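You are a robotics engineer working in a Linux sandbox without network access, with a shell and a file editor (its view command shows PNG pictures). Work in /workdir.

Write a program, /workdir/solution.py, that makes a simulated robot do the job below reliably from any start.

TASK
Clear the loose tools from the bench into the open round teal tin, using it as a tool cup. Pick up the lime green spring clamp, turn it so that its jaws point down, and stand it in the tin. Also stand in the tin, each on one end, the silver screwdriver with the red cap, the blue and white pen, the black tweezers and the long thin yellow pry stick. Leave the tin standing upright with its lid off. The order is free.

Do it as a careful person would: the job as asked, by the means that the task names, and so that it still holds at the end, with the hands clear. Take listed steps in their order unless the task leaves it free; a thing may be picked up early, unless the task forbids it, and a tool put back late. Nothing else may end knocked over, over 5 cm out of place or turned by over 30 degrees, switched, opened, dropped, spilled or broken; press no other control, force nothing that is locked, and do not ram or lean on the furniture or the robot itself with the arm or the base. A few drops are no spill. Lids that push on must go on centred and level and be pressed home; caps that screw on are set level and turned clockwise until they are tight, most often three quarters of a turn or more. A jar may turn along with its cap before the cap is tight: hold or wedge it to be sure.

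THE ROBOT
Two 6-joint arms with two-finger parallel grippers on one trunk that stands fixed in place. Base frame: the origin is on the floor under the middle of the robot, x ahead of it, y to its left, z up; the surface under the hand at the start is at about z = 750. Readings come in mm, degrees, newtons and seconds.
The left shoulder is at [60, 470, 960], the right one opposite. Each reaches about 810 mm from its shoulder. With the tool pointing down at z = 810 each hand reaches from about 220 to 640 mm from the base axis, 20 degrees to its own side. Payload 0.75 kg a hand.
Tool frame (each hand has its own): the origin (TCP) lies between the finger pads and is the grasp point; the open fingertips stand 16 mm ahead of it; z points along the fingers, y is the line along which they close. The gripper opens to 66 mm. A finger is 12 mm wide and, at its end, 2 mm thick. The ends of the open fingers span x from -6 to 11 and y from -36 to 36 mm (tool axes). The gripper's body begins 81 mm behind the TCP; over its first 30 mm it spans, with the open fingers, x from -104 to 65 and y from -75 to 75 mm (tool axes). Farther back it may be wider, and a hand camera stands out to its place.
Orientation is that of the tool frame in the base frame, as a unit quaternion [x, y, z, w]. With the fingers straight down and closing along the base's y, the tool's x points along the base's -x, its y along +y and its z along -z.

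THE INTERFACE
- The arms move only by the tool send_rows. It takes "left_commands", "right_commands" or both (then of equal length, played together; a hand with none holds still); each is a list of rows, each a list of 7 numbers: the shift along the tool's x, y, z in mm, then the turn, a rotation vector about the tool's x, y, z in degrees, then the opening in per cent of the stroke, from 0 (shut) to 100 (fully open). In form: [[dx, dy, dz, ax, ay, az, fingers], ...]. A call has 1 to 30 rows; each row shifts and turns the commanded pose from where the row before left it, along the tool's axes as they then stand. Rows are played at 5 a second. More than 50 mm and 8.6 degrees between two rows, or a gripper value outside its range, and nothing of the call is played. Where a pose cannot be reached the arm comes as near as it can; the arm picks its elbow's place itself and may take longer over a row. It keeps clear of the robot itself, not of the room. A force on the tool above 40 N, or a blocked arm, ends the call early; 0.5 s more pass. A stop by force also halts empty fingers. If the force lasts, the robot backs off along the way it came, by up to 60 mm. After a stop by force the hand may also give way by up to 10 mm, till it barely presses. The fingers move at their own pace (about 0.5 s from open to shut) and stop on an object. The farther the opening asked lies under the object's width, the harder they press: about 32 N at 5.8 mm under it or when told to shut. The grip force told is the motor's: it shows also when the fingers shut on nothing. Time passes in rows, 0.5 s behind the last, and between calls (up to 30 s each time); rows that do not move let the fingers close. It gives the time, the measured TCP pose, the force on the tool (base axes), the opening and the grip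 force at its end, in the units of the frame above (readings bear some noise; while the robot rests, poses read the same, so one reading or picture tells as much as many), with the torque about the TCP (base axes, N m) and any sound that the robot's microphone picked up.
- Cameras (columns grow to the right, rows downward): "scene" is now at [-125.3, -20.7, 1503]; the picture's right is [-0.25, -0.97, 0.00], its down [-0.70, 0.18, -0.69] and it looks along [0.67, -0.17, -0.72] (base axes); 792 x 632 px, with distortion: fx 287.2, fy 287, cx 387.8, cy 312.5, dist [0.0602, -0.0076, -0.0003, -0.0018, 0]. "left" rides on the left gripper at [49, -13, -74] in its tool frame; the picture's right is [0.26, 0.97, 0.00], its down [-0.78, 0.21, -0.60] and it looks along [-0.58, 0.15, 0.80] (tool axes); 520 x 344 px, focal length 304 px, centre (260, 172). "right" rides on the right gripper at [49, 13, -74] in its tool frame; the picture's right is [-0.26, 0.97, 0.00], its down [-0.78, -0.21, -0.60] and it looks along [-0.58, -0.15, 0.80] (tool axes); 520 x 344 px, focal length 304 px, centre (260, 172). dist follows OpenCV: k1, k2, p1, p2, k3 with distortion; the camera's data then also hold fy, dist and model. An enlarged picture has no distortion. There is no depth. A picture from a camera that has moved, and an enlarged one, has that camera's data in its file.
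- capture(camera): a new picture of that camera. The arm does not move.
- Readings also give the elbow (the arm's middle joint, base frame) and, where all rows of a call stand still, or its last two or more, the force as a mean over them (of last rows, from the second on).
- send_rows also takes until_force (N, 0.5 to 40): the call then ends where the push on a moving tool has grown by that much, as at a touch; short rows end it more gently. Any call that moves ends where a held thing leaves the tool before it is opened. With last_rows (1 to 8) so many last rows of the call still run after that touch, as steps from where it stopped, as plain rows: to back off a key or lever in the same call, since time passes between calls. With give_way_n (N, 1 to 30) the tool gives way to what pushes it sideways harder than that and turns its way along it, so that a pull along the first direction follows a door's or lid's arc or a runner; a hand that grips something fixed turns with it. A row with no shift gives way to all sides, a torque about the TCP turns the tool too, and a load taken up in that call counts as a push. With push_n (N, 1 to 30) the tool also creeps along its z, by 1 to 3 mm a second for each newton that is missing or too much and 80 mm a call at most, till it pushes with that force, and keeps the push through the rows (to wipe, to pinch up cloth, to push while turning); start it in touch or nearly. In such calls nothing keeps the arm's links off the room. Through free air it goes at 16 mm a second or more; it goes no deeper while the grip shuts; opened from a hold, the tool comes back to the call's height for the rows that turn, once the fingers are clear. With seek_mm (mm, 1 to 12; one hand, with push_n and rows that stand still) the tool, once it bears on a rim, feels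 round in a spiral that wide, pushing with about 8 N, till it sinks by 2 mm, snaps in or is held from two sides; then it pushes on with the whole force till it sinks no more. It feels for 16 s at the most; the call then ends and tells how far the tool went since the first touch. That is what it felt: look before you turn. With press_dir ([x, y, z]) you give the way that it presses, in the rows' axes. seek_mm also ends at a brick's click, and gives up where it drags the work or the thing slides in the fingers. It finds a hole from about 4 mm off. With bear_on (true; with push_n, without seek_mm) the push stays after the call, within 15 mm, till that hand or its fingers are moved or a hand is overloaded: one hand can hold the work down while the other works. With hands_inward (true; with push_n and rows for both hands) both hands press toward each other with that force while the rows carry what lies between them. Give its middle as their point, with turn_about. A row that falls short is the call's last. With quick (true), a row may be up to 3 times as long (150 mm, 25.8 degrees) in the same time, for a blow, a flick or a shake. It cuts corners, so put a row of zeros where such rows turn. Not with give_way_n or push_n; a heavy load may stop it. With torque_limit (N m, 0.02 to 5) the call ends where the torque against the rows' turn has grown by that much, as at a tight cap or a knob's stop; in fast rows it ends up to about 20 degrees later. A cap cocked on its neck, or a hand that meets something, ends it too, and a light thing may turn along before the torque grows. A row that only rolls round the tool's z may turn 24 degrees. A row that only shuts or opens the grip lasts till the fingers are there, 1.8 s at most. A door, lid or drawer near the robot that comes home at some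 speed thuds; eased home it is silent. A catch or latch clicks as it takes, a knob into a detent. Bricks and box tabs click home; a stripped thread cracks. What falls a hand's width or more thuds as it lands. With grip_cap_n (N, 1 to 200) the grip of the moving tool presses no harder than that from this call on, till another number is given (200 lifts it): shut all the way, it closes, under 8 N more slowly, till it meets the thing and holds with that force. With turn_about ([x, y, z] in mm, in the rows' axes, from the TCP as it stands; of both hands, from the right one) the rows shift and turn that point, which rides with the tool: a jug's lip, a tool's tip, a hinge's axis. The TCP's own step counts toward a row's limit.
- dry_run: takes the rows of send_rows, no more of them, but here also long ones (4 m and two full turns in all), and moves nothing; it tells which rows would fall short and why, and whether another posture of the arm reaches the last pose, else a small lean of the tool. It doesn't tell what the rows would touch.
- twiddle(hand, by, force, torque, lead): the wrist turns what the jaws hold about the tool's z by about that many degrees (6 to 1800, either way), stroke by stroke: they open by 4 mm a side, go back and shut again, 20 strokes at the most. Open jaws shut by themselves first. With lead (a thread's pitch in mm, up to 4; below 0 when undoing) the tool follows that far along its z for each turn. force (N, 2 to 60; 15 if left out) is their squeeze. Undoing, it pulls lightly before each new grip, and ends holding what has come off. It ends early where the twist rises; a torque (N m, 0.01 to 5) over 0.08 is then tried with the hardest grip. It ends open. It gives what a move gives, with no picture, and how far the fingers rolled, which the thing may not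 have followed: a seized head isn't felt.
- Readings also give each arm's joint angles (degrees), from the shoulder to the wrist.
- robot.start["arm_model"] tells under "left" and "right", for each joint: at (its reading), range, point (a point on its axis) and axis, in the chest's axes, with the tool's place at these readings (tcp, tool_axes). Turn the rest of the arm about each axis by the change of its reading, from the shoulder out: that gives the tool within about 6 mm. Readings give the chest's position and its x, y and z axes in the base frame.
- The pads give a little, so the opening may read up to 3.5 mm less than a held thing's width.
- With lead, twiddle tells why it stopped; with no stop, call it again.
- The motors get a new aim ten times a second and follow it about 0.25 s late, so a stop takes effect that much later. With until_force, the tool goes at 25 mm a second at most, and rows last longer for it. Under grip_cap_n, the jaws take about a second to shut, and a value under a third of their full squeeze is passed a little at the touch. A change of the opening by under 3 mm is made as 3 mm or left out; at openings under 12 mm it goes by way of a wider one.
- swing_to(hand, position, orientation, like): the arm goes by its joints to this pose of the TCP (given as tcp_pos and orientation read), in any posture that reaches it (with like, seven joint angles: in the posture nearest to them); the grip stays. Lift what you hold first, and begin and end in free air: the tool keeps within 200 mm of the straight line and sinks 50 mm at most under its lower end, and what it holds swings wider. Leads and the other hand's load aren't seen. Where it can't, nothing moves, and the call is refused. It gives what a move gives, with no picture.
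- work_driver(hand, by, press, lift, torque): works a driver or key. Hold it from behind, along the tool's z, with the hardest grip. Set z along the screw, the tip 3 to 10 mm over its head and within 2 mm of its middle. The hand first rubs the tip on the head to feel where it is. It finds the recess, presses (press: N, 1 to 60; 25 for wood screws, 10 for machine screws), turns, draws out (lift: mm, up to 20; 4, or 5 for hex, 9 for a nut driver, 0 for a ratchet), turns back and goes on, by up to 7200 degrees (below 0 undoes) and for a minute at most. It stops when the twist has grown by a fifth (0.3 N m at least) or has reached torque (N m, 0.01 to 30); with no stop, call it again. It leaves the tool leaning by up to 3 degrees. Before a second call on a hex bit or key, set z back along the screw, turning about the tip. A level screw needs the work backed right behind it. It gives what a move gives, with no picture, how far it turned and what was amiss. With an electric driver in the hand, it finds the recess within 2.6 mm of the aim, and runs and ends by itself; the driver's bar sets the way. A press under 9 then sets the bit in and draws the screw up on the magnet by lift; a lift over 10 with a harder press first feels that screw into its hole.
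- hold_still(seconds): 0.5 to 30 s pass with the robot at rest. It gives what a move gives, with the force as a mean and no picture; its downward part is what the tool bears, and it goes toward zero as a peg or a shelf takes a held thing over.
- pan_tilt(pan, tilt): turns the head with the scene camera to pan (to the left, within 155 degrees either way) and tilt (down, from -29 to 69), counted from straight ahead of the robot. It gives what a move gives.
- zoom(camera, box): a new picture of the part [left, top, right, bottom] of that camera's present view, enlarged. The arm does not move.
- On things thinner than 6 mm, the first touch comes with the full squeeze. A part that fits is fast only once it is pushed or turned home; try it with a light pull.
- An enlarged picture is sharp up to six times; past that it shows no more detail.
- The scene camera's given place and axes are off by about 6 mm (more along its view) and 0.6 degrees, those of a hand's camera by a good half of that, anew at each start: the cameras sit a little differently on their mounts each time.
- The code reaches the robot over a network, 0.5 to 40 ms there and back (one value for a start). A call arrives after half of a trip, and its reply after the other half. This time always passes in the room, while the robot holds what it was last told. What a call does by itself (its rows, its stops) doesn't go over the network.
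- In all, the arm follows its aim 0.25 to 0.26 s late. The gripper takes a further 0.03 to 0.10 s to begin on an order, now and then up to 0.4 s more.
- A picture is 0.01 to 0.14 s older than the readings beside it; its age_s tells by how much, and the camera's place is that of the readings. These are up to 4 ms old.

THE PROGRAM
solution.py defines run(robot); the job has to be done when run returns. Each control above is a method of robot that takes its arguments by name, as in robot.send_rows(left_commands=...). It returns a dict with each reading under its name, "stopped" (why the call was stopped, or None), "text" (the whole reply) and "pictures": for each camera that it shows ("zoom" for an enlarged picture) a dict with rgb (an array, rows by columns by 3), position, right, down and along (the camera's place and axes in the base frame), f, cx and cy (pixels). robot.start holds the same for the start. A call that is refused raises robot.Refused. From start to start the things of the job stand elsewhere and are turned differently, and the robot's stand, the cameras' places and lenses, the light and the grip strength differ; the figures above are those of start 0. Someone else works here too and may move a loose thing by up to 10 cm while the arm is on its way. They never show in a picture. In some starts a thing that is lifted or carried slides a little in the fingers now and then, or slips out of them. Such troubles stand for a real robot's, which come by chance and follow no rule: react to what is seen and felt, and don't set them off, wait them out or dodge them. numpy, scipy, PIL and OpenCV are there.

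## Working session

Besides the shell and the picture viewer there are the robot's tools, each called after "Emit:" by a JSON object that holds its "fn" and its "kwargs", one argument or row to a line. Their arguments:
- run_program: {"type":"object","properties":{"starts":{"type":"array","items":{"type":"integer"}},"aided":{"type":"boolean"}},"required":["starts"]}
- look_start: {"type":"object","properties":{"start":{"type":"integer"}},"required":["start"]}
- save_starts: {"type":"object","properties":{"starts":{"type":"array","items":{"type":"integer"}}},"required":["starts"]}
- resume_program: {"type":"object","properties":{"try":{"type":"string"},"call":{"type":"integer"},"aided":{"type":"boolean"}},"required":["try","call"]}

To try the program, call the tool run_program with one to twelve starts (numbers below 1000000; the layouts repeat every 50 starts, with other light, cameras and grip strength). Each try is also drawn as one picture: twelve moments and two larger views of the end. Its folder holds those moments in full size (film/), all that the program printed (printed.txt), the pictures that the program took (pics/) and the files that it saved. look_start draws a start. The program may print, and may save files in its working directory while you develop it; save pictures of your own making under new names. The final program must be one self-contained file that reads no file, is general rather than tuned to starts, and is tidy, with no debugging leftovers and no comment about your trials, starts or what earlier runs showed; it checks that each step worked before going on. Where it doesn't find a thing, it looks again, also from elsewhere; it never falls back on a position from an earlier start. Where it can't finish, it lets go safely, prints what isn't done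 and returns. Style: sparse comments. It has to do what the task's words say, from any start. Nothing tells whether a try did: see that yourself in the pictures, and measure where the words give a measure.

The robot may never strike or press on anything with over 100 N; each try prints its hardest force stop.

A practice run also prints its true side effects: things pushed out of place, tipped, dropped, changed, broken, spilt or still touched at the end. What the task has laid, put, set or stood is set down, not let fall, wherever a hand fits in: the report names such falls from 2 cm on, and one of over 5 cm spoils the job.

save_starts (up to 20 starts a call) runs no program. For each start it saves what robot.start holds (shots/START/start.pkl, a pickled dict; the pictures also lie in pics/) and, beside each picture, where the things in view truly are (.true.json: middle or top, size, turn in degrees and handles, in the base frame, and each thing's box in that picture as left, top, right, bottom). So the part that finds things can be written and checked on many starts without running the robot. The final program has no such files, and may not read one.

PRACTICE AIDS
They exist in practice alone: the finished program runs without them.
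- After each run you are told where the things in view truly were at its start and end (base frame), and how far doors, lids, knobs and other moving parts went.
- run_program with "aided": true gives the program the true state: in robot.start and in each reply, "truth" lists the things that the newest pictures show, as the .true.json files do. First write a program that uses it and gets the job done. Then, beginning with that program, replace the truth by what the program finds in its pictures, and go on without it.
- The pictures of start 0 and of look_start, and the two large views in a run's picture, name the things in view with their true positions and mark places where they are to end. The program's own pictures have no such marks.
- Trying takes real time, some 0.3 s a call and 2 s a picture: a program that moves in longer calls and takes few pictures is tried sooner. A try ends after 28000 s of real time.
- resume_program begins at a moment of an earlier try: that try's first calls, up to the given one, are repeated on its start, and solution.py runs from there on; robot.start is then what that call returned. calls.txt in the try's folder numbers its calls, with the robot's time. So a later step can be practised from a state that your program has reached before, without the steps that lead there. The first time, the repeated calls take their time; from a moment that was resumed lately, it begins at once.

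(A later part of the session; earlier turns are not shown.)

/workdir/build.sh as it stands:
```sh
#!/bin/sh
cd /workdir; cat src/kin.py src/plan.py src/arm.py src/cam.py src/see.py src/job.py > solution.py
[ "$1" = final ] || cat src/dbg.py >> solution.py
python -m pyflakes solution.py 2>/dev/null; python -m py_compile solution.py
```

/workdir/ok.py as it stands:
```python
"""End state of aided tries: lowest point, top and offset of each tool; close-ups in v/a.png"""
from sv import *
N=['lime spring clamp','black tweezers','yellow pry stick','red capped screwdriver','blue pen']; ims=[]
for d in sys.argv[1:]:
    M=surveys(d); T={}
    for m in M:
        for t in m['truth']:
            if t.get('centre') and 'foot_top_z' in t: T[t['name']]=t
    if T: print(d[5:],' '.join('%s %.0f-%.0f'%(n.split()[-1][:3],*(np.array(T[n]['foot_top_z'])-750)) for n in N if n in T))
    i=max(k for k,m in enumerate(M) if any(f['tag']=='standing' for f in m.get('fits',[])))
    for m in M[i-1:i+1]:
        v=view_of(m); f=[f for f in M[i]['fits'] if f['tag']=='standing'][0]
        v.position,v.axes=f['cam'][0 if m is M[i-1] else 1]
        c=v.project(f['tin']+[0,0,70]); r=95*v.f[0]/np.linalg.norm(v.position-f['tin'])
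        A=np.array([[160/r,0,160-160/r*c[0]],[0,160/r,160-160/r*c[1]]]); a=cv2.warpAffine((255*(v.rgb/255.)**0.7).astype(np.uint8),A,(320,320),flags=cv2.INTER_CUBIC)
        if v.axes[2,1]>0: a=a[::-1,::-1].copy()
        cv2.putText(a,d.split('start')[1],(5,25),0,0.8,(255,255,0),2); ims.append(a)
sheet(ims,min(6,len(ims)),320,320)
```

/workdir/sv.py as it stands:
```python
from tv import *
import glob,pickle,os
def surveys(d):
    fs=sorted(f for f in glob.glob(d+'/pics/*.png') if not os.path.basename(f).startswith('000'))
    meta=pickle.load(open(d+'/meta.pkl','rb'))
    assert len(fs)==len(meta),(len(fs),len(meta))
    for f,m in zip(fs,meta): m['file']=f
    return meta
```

```bash
cd /workdir && ls runs/034_start115; cat runs/034_start115/log.txt | cut -c1-220 | head -120
```

```text
bench.pkl
calls.txt
film
film.png
log.txt
meta.pkl
pics
printed.txt
solution.py
trace.txt
  6 SURVEY t=8 tin 0.84, tin 0.83, lid 0.39, lid 0.95, cla 0.78, twe 0.19, sti -0.11, scr -1.00, pen 0.80, cla -1.00, twe 0.82, sti 0.78, scr 0.81, pen 0.10 tin [509.6 72.5 750.0] cla[570.1 -141.4 95.7] pen[414.2 -84.6 -
  6 TROUBLES {'clamp': np.str_('slide'), 'tweezers': np.str_('lift'), 'stick': np.str_('tin'), 'screwdriver': np.str_('carry'), 'pen': np.str_('moved')}
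  6 PICK clamp right [1.0 70.0 17.0 0.0 0.0 1.3] aside 0 fix [0.0 0.0]
  8   near 0.77 [15.5 -21.1] -0.31
 12 SURVEY t=21 tin 0.84, tin 0.83, lid 0.38, lid 0.95, cla 0.78, twe 0.07, sti -0.12, scr 0.81, pen 0.79, cla -1.00, twe 0.82, sti 0.78, scr 0.78, pen 0.11 tin [522.2 55.0 750.0] cla[582.6 -159.2 96.0] scr[421.7 42.0 -6
 12 PICK clamp right [1.0 70.0 17.0 0.0 0.0 0.8] aside 0 fix [12.7 -17.6]
 14   near 0.63 [3.3 -3.1] -0.35
 17   near 0.54 [-1.1 0.7] -0.34
 29   felt True [-2.4 1.0 -22.4] astray [1.2 0.9] force [-18.2 -8.6 9.0]
 31 TEXT left_mean force: [3.66, 0.4, -0.22]
 31 TEXT right_mean force: [-15.43, -7.14, 5.97]
 37   felt True [0.7 0.5 -1.0] astray [2.4 1.4] force [21.2 6.3 14.3]
 39 TEXT heard: thud
 40   lifted 12.90 grip z -5.12
 45   align 0.93 tin 0.86 [522.6 55.2] [1.9 0.4 -0.9] [-1.0 3.7 1.1]
 45   way [0.7 2.9] lean 0@0 az 76
 48   held 0.55 [9.5 -0.1 3.2] 3.4 deg tin 0.90
 48   way [0.3 3.0] lean 0@0 az 84
 52   held 0.51 [-2.1 -0.3 2.1] 1.0 deg tin 0.87
 78   felt False [-0.3 0.2 -73.8] astray [-1.9 -0.2] force [-7.3 -6.3 6.4]
 78   DOWN [-1.6 2.8 7.8]
 85   align 0.74 tin 0.72 [522.8 55.5] [2.5 -1.8 -3.4] [-0.7 2.8 0.2]
 85     in clamp 0.93 [-3.7 -0.7 6.9] lean 16@79
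 90 SURVEY t=103 tin 0.70, tin 0.70, lid 0.37, lid 0.95, cla -0.13, twe 0.20, sti -1.00, scr 0.81, pen 0.80, cla -1.00, twe 0.82, sti 0.79, scr 0.78, pen 0.08 tin [524.1 53.6 750.0] scr[423.4 40.3 -62.3] pen[428.4 -103.9
 90 PICK tweezers left [1.0 92.0 19.0 0.0 0.0 0.2] aside 0 fix [14.1 -19.0]
 92   near 0.40 [11.4 2.9] 2.04
 95   near 0.43 [0.3 3.3] 0.67
102   felt True [2.0 3.1 -13.4] astray [0.9 -0.0] force [-20.1 10.4 10.6]
107   felt True [0.3 0.0 0.0] astray [1.4 -0.2] force [-10.1 5.9 12.2]
110   lifted 2.70 grip z 1.33
110 INJECT lift
114 SETBACK it is not in the fingers
118 SURVEY t=145 tin 0.71, tin 0.69, lid 0.37, lid 0.95, cla -1.00, twe 0.07, sti -1.00, scr 0.81, pen 0.80, cla -1.00, twe 0.82, sti 0.77, scr 0.78, pen 0.10 tin [527.3 54.2 750.0] scr[426.8 40.7 -62.3] pen[431.7 -103.2
118 PICK tweezers left [1.0 92.0 19.0 0.0 0.0 2.5] aside 0 fix [17.3 -18.4]
120   near 0.42 [8.0 2.2] 1.88
123   near 0.44 [1.2 2.9] 0.84
130   felt True [1.1 3.0 -14.1] astray [0.0 0.0] force [-17.9 8.3 9.2]
135   felt True [0.5 -0.1 -0.2] astray [0.4 -0.5] force [-14.4 7.1 10.6]
138   lifted 2.70 grip z 1.33
143   align 0.80 tin 0.71 [527.4 54.5] [2.1 0.9 1.1] [-2.3 -8.4 8.6]
143     in clamp 0.98 [-2.0 0.4 5.6] lean 14@79
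143   way [-5.0 -15.0] lean 10@0 az -72
146   held 0.61 [-15.0 -3.9 -3.5] 2.4 deg tin 0.76
146   way [-5.0 -15.0] lean 10@0 az -72
150   held 0.65 [-0.4 0.4 -1.4] 0.3 deg tin 0.75
178   felt True [-12.1 -0.9 -72.0] astray [1.5 -2.1] force [2.2 -0.9 8.0]
178   DOWN [-2.8 -17.1 4.1]
184   align 0.78 tin 0.71 [527.4 54.2] [1.0 1.2 0.9] [-1.0 -3.5 11.4]
184     in clamp 0.95 [1.2 6.7 4.5] lean 9@96
184     in tweezers 0.29 [-13.4 3.3 -0.1] lean 32@-12
189 SURVEY t=226 tin 0.71, tin 0.70, lid 0.37, lid 0.95, cla -1.00, twe 0.17, sti -1.00, scr 0.81, pen 0.80, cla -1.00, twe 0.27, sti 0.79, scr 0.78, pen 0.08 tin [528.9 54.4 750.0] scr[428.2 41.1 -62.3] pen[433.3 -102.9
189 PICK stick left [1.0 107.0 19.0 0.0 0.0 0.2] aside 0 fix [19.0 -18.1]
191   near 0.45 [3.3 -1.5] 1.94
194   near 0.42 [1.4 2.6] 0.67
202   felt True [0.9 3.1 -13.5] astray [-0.1 -0.1] force [-18.6 -1.8 15.8]
207   felt True [0.7 0.2 -0.3] astray [0.9 0.1] force [-9.1 0.1 19.6]
210   lifted 3.50 grip z 2.23
210 INJECT tin [-40.6 16.8 0.0]
216   align 0.77 tin 0.72 [528.9 54.4] [1.3 0.7 0.9] [-1.0 -4.4 10.0]
216     in clamp 0.96 [1.3 3.8 4.1] lean 12@95
216     in tweezers 0.32 [-14.5 6.8 0.0] lean 31@-19
216   way [-10.0 -12.5] lean 10@0 az -72
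219   held 0.63 [-10.5 1.0 -4.4] 4.8 deg tin 0.74
219   way [-10.0 -12.5] lean 10@0 az -72
223   held 0.65 [-1.3 0.0 -1.2] 0.3 deg tin 0.74
252   felt True [-13.2 0.3 -74.1] astray [1.4 -2.2] force [8.1 -3.6 7.0]
252   DOWN [-7.9 -14.7 4.0]
258   align 0.72 tin 0.67 [528.5 54.7] [1.5 0.4 1.2] [-1.1 -5.0 8.9]
258     in clamp 0.97 [-1.0 2.9 5.1] lean 12@85
258     in tweezers 0.39 [-18.4 4.6 0.1] lean 30@-8
258     in stick 0.45 [-19.0 -10.7 2.7] lean 34@4
263 SURVEY t=309 tin 0.68, tin 0.67, lid 0.38, lid 0.95, cla -1.00, twe 0.22, sti -1.00, scr 0.81, pen 0.80, cla -1.00, twe 0.14, sti -1.00, scr 0.78, pen 0.08 tin [528.6 54.3 750.0] scr[428.5 40.9 -62.3] pen[433.6 -103.
263 PICK screwdriver left [1.0 121.0 12.0 0.0 0.0 0.3] aside 0 fix [19.3 -18.4]
265   near 0.38 [-3.0 4.8] 0.91
268   near 0.33 [1.3 1.2] -0.12
278   felt True [0.9 1.1 -17.9] astray [0.3 0.5] force [-13.4 15.7 12.0]
283   felt True [0.5 -0.4 -0.1] astray [2.8 0.5] force [-2.9 7.6 15.2]
286   lifted 9.80 grip z 0.22
286 INJECT carry
288 TEXT heard: thud, thud
290 SETBACK it is not in the fingers
311 SURVEY t=383 tin 0.67, tin 0.67, lid 0.38, lid 0.95, cla -1.00, twe 0.21, sti -1.00, scr -1.00, pen 0.80, cla -1.00, twe 0.14, sti -1.00, scr 0.05, pen 0.08, scr -1.00, scr 0.02, scr 0.04, scr -1.00, scr 0.03, scr -1
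311 INJECT moved [-20.0 -8.4 0.0]
311 PICK pen left [1.0 116.0 19.0 0.0 0.0 0.2] aside 0 fix [18.6 -17.7]
313   near 0.34 [21.8 9.7] -3.72
316   near 0.38 [-0.4 -0.4] -1.05
324   felt True [0.1 1.3 -14.6] astray [0.3 0.5] force [-13.8 19.1 8.5]
331   felt True [1.1 -0.8 0.0] astray [1.5 -1.0] force [6.4 -6.9 14.8]
334   lifted 9.40 grip z 1.43
339   align 0.73 tin 0.69 [528.3 55.1] [1.5 1.0 0.5] [-0.9 -3.6 8.7]
339     in clamp 0.97 [-3.1 3.6 5.8] lean 11@78
339     in tweezers 0.39 [-18.9 3.8 3.2] lean 32@-7
339     in stick 0.46 [-20.6 -10.6 1.0] lean 35@4
339   way [-5.0 -17.5] lean 10@15 az -72
342   held 0.49 [-9.3 0.2 -3.4] 4.1 deg tin 0.70
342   way [-5.0 -17.5] lean 10@15 az -64
346   held 0.58 [-0.6 1.6 0.3] 0.2 deg tin 0.69
374   felt True [-10.2 -4.7 -71.2] astray [1.6 -1.9] force [5.0 -2.6 8.3]
374   DOWN [-2.8 -19.3 3.3]
380   align 0.67 tin 0.60 [527.7 54.5] [1.8 0.4 1.0] [-1.0 -4.3 6.0]
380     in clamp 0.95 [-0.2 4.8 4.8] lean 12@87
380     in tweezers 0.29 [-15.0 2.7 0.7] lean 26@-5
380     in stick 0.02 [-20.5 -12.2 -0.0] lean 9@19
380     in pen 0.45 [-13.8 -16.8 0.0] lean 27@11
402 SURVEY t=498 tin 0.62, tin 0.61, lid 0.41, lid 0.95, cla -1.00, twe 0.25, sti -1.00, scr -1.00, pen 0.20, cla -1.00, twe 0.24, sti -1.00, scr 0.04, pen 0.08, scr -1.00, scr 0.04, scr 0.04, scr -1.00, scr 0.02, scr -1
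402 END t=498
```

View /workdir/runs/034_start115/film.png

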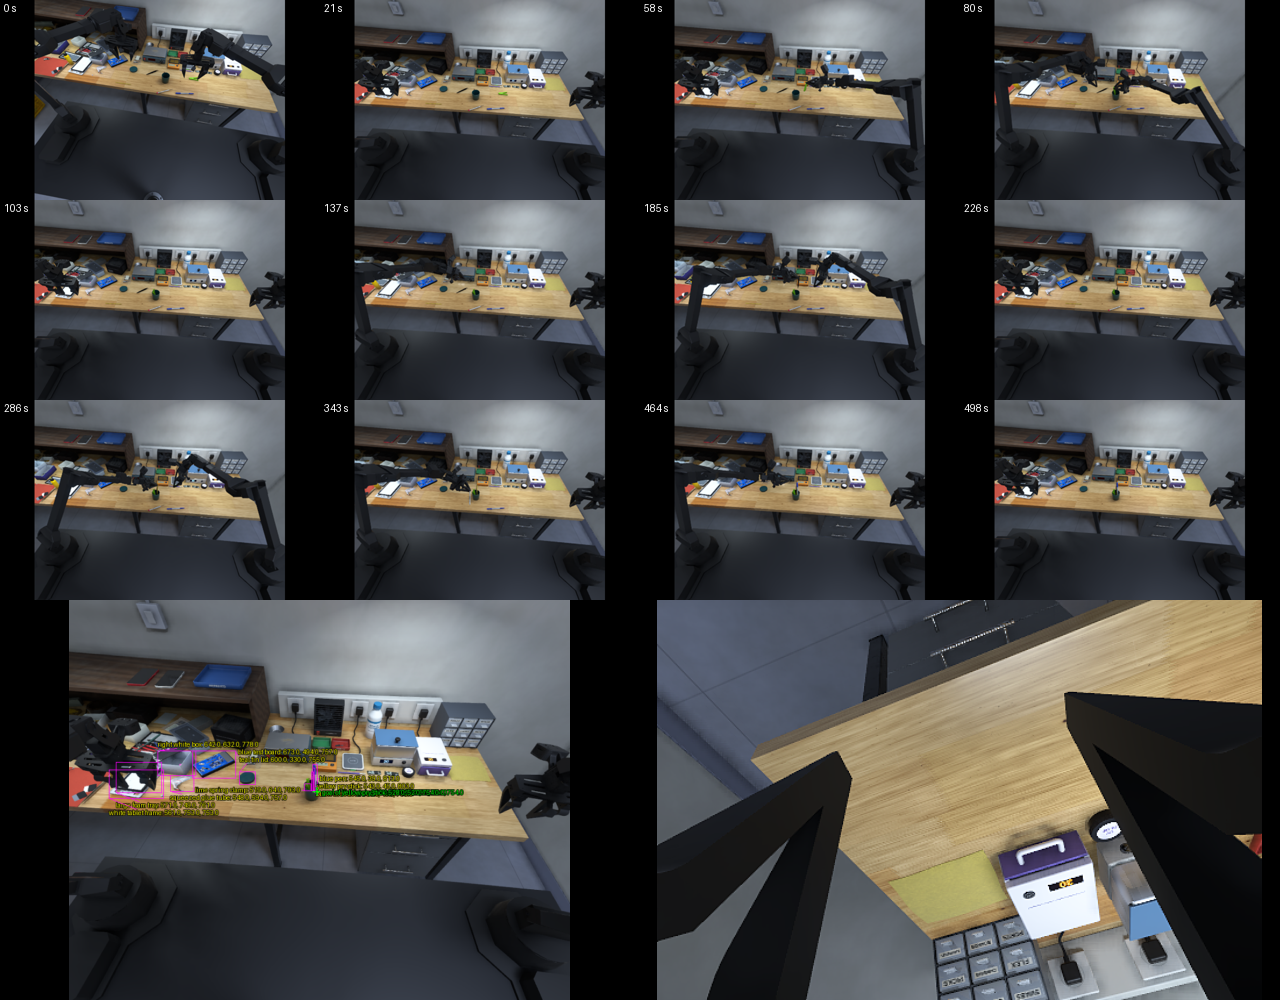

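```bash
cd /workdir && cat show.py; ls runs/034_start115/pics | awk -F_ '$1>=284 && $1<=345' | tr '\n' ' '; sed -n 284,312p runs/034_start115/calls.txt | cut -c1-160
```

```text
"""show.py run call... : pictures at these calls with the fits drawn"""
from sv import *
d=sys.argv[1]; M=surveys(d); ims=[]
for n in map(int,sys.argv[3:]):
    i=max(k for k,m in enumerate(M) if m['n']<=n); m=M[i]; v=view_of(m)
    v.rgb=(255*(v.rgb/255.)**0.7).astype(np.uint8)
    for f in m.get('fits',[])+(M[i+1].get('fits',[]) if m['file'].endswith('zoom.png') and i+1<len(M) else []):
        if f['tag']=='near' and not m['file'].endswith('zoom.png'):
            t=f['tool']; draw(v,Lying(t['name'],t['middle'],t['axis']).points(),r=1.5)
        if f['tag'] in('held','standing'):
            t=f['tool']; v.position,v.axes=f['cam'][0 if m['file'].endswith('zoom.png') else 1]
            draw(v,Upright(t['name'],t['end'],t['foot'],t['rise'],t['across']).points()[::2],r=1.2 if v.size[0]<600 else 2)
    cv2.putText(v.rgb,str(m['n']),(5,25),0,0.8,(255,255,0),2); ims.append(v.rgb)
sheet(ims,int(sys.argv[2]),520,370)
288_zoom.json 288_zoom.png 289_right.json 289_right.png 293_scene.json 293_scene.png 294_zoom.json 294_zoom.png 295_zoom.json 295_zoom.png 297_left.json 297_left.png 300_left.json 300_left.png 326_scene.json 326_scene.png 327_zoom.json 327_zoom.png 328_zoom.json 328_zoom.png 329_zoom.json 329_zoom.png 330_zoom.json 330_zoom.png 331_zoom.json 331_zoom.png 332_zoom.json 332_zoom.png 333_zoom.json 333_zoom.png 335_right.json 335_right.png 338_right.json 338_right.png 342_left.json 342_left.png 345_left.json 345_left.png 284 333.8 s send_rows
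285 335.5 s send_rows
286 337.3 s send_rows
287 343.2 s send_rows
288 344.6 s send_rows
289 346.1 s send_rows
290 349.3 s send_rows
291 354.0 s send_rows
292 354.1 s capture
293 354.2 s zoom
294 354.4 s zoom
295 357.6 s zoom
296 357.7 s zoom
297 358.3 s zoom
298 358.8 s zoom
299 358.9 s zoom
300 361.7 s send_rows
301 361.7 s capture
302 364.1 s send_rows
303 367.9 s send_rows
304 367.9 s capture
305 371.7 s send_rows
306 375.5 s send_rows
307 375.5 s capture
308 379.3 s send_rows
309 381.2 s send_rows
310 381.3 s capture
311 383.2 s send_rows
312 389.9 s send_rows
```

```bash
cd /workdir && python - <<'E'
import cv2,numpy as np,glob
d='runs/034_start115/'
print(sorted(glob.glob(d+'film/*')))
a=cv2.imread(d+'pics/326_scene.png'); a=(255*(a/255.)**0.6).astype(np.uint8)
c=cv2.resize(a[150:380,0:260],None,fx=3,fy=3,interpolation=cv2.INTER_CUBIC)
b=cv2.imread(d+'pics/342_left.png'); b=(255*(b/255.)**0.6).astype(np.uint8)
e=cv2.imread(d+'pics/345_left.png'); e=(255*(e/255.)**0.6).astype(np.uint8)
o=np.zeros((690,1300,3),np.uint8); o[:,:780]=c; o[:344,780:]=b; o[344:688,780:]=e
cv2.imwrite('v/a.png',o)
E
```

```text
['runs/034_start115/film/00_0s.png', 'runs/034_start115/film/01_21s.png', 'runs/034_start115/film/02_58s.png', 'runs/034_start115/film/03_80s.png', 'runs/034_start115/film/04_103s.png', 'runs/034_start115/film/05_137s.png', 'runs/034_start115/film/06_185s.png', 'runs/034_start115/film/07_226s.png', 'runs/034_start115/film/08_286s.png', 'runs/034_start115/film/09_343s.png', 'runs/034_start115/film/10_464s.png', 'runs/034_start115/film/11_498s.png']
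```

View /workdir/v/a.png

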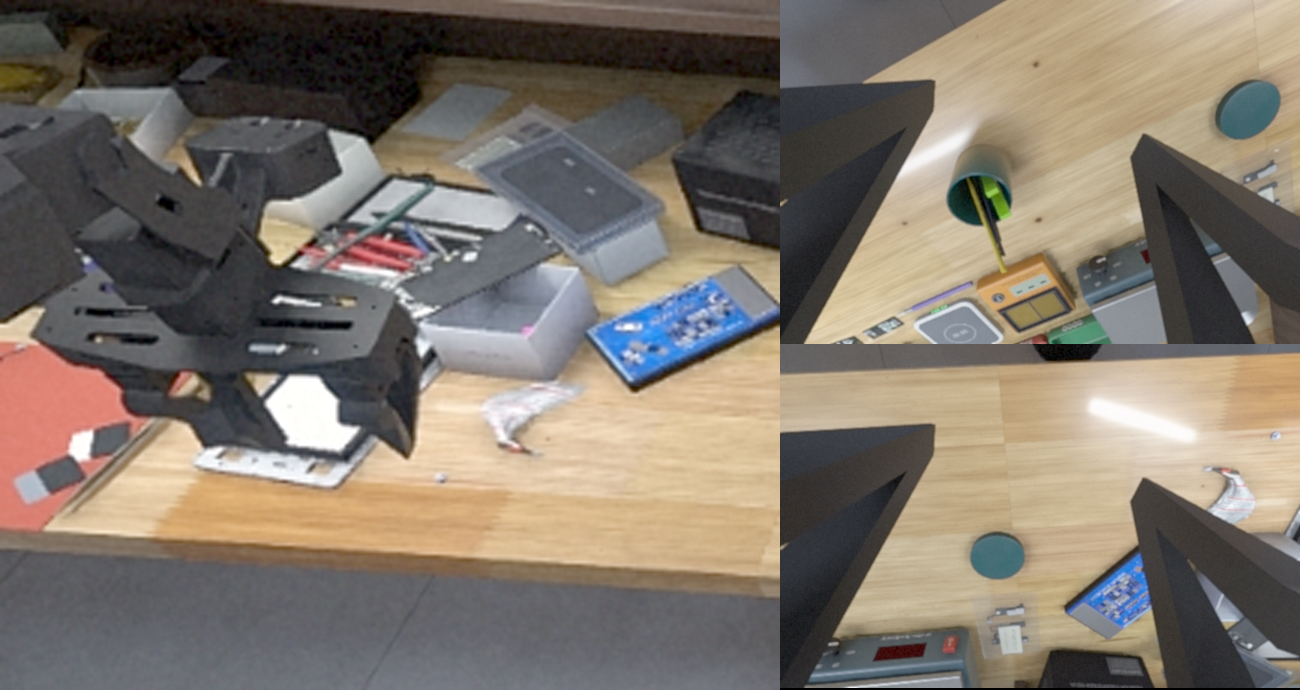

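```bash
cd /workdir && ./build.sh && python ok.py runs/034_start113 runs/034_start112 runs/034_start117 runs/034_start103; cat runs/034_start113/log.txt | cut -c1-200 | sed -n '/^47[0-9]/,$p'
```

```text
034_start113 cla 4-80 twe 2-94 sti 3-103 scr 1-106 pen 2-134
034_start112 cla 3-80 twe 2-96 sti 3-111 scr 1-105 pen 2-133
034_start117 cla 4-81 twe 2-94 sti 3-117 scr 1-103 pen 2-127
034_start103 cla 2-79 twe 2-97 sti 3-107 scr 2-105 pen 2-134
471   lifted 7.60 grip z -2.88
471 INJECT carry
475 SETBACK it is not in the fingers
479 SURVEY t=559 tin 0.63, tin 0.64, lid 0.42, lid 0.96, cla -0.14, twe 0.16, sti -1.00, scr -1.00, pen 0.82, cla -1.00, twe 0.10, sti -1.00, scr 0.04, pen 0.03 tin [406.7 80.6 750.0] pen[370.0 -34.8 
479 RELAY to [340.0 -95.0] -75.00
479 PICK pen right [-1.0 68.0 0.0 0.0 0.0 0.3] aside 0 fix [-2.5 -5.4]
481   near 0.61 [0.1 -7.7] 1.98
484   near 0.63 [-0.2 2.0] 0.45
487   near 0.63 [-0.3 0.4] 0.92
491   felt True [-0.9 0.9 -14.8] astray [-2.0 -1.8] force [-16.8 -24.2 13.3]
497 TEXT stops so far: 1, the hardest at 40 N
497 TEXT stopped in row 1 (right hand): the force on the tool passed its limit at 40 N (the readings are from after the stop); the commanded pose is now the measured one
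497 STOP stopped in row 1 (right hand): the force on the tool passed its limit at 40 N (the readings are from after the stop); the commanded pose is now the measured one
497   felt True [0.1 -0.3 -0.2] astray [-1.6 -2.4] force [-3.3 -4.7 0.9]
500   lifted 7.60 grip z -0.40
500   lay [340.6 -97.4 766.0]
510   felt True [0.1 1.1 -13.1] astray [0.5 1.1] force [-5.5 -9.1 9.3]
514 RESYNC right [1.4 -1.0 4.3] [-1.8 0.3 0.1]
517 SURVEY t=610 tin 0.63, tin 0.65, lid 0.42, lid 0.96, cla -0.14, twe 0.19, sti -1.00, scr -1.00, pen 0.80, cla -1.00, twe 0.10, sti -1.00, scr 0.04, pen 0.03 tin [406.7 79.9 750.0] pen[332.4 -84.4 
517 PICK pen left [1.0 116.0 12.0 0.0 0.0 1.5] aside 0 fix [-2.5 -6.1]
519   near 0.39 [-1.6 3.2] -0.13
522   near 0.36 [1.8 2.1] -0.18
527   felt True [1.7 2.7 -11.9] astray [-0.3 0.9] force [-11.1 22.4 10.2]
532   felt True [0.1 -0.3 -0.3] astray [-0.2 -0.3] force [-7.8 15.9 13.3]
535   lifted 9.40 grip z 0.62
540   align 0.72 tin 0.65 [406.6 79.2] [1.7 -3.0 1.7] [-2.1 -8.0 3.1]
540     in clamp 0.79 [6.8 13.7 5.6] lean 7@156
540     in tweezers 0.37 [-18.8 6.7 3.6] lean 32@-13
540     in stick 0.44 [-18.8 -10.9 1.8] lean 33@2
540     in screwdriver 0.36 [-7.9 -21.8 5.5] lean 23@96
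540   way [2.5 -5.0] lean 15@15 az -87
543   held 0.42 [-26.6 -2.9 -8.0] 5.9 deg tin 0.67
543   way [5.0 -17.5] lean 5@45 az -76
547   held 0.52 [-5.2 0.4 1.6] 0.7 deg tin 0.67
571   felt True [-2.5 -0.1 -67.3] astray [1.8 -1.0] force [-8.7 6.1 10.2]
572   NOT IN [7.5 -17.8 10.6]
575   align 0.74 tin 0.64 [406.3 80.4] [1.4 -2.4 1.6] [-0.8 -3.0 2.9]
575     in clamp 0.72 [-2.8 2.4 6.2] lean 24@50
575     in tweezers 0.37 [-18.2 4.7 3.4] lean 31@-11
575     in stick 0.43 [-20.9 -12.8 2.3] lean 34@4
575     in screwdriver 0.37 [-8.5 -22.0 9.4] lean 24@94
575   way [-2.5 -15.0] lean 5@-15 az -85
578   held 0.43 [5.0 -1.4 -0.1] 0.7 deg tin 0.69
578   way [-2.5 -17.5] lean 5@15 az -85
582   held 0.57 [-3.5 -1.2 0.6] 1.4 deg tin 0.64
606   felt True [-3.1 1.8 -66.0] astray [1.4 -1.4] force [-8.6 5.7 10.5]
606   DOWN [-0.1 -18.6 11.7]
612   align 0.63 tin 0.60 [406.3 78.8] [1.8 -1.6 0.5] [-0.8 -3.1 0.1]
612     in clamp 0.72 [-5.1 5.3 6.6] lean 6@38
612     in tweezers 0.31 [-19.6 1.4 0.3] lean 31@-0
612     in stick 0.34 [-17.1 -8.7 0.2] lean 33@7
612     in screwdriver 0.32 [-4.8 -22.9 9.4] lean 34@113
612     in pen 0.45 [-0.4 -24.0 1.2] lean 19@67
617 SURVEY t=726 tin 0.60, tin 0.61, lid 0.43, lid 0.95, cla -0.14, twe 0.16, sti -1.00, scr -1.00, pen 0.23, cla -1.00, twe 0.15, sti -1.00, scr 0.04, pen 0.04 tin [406.1 79.1 750.0]
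617 END t=726
```

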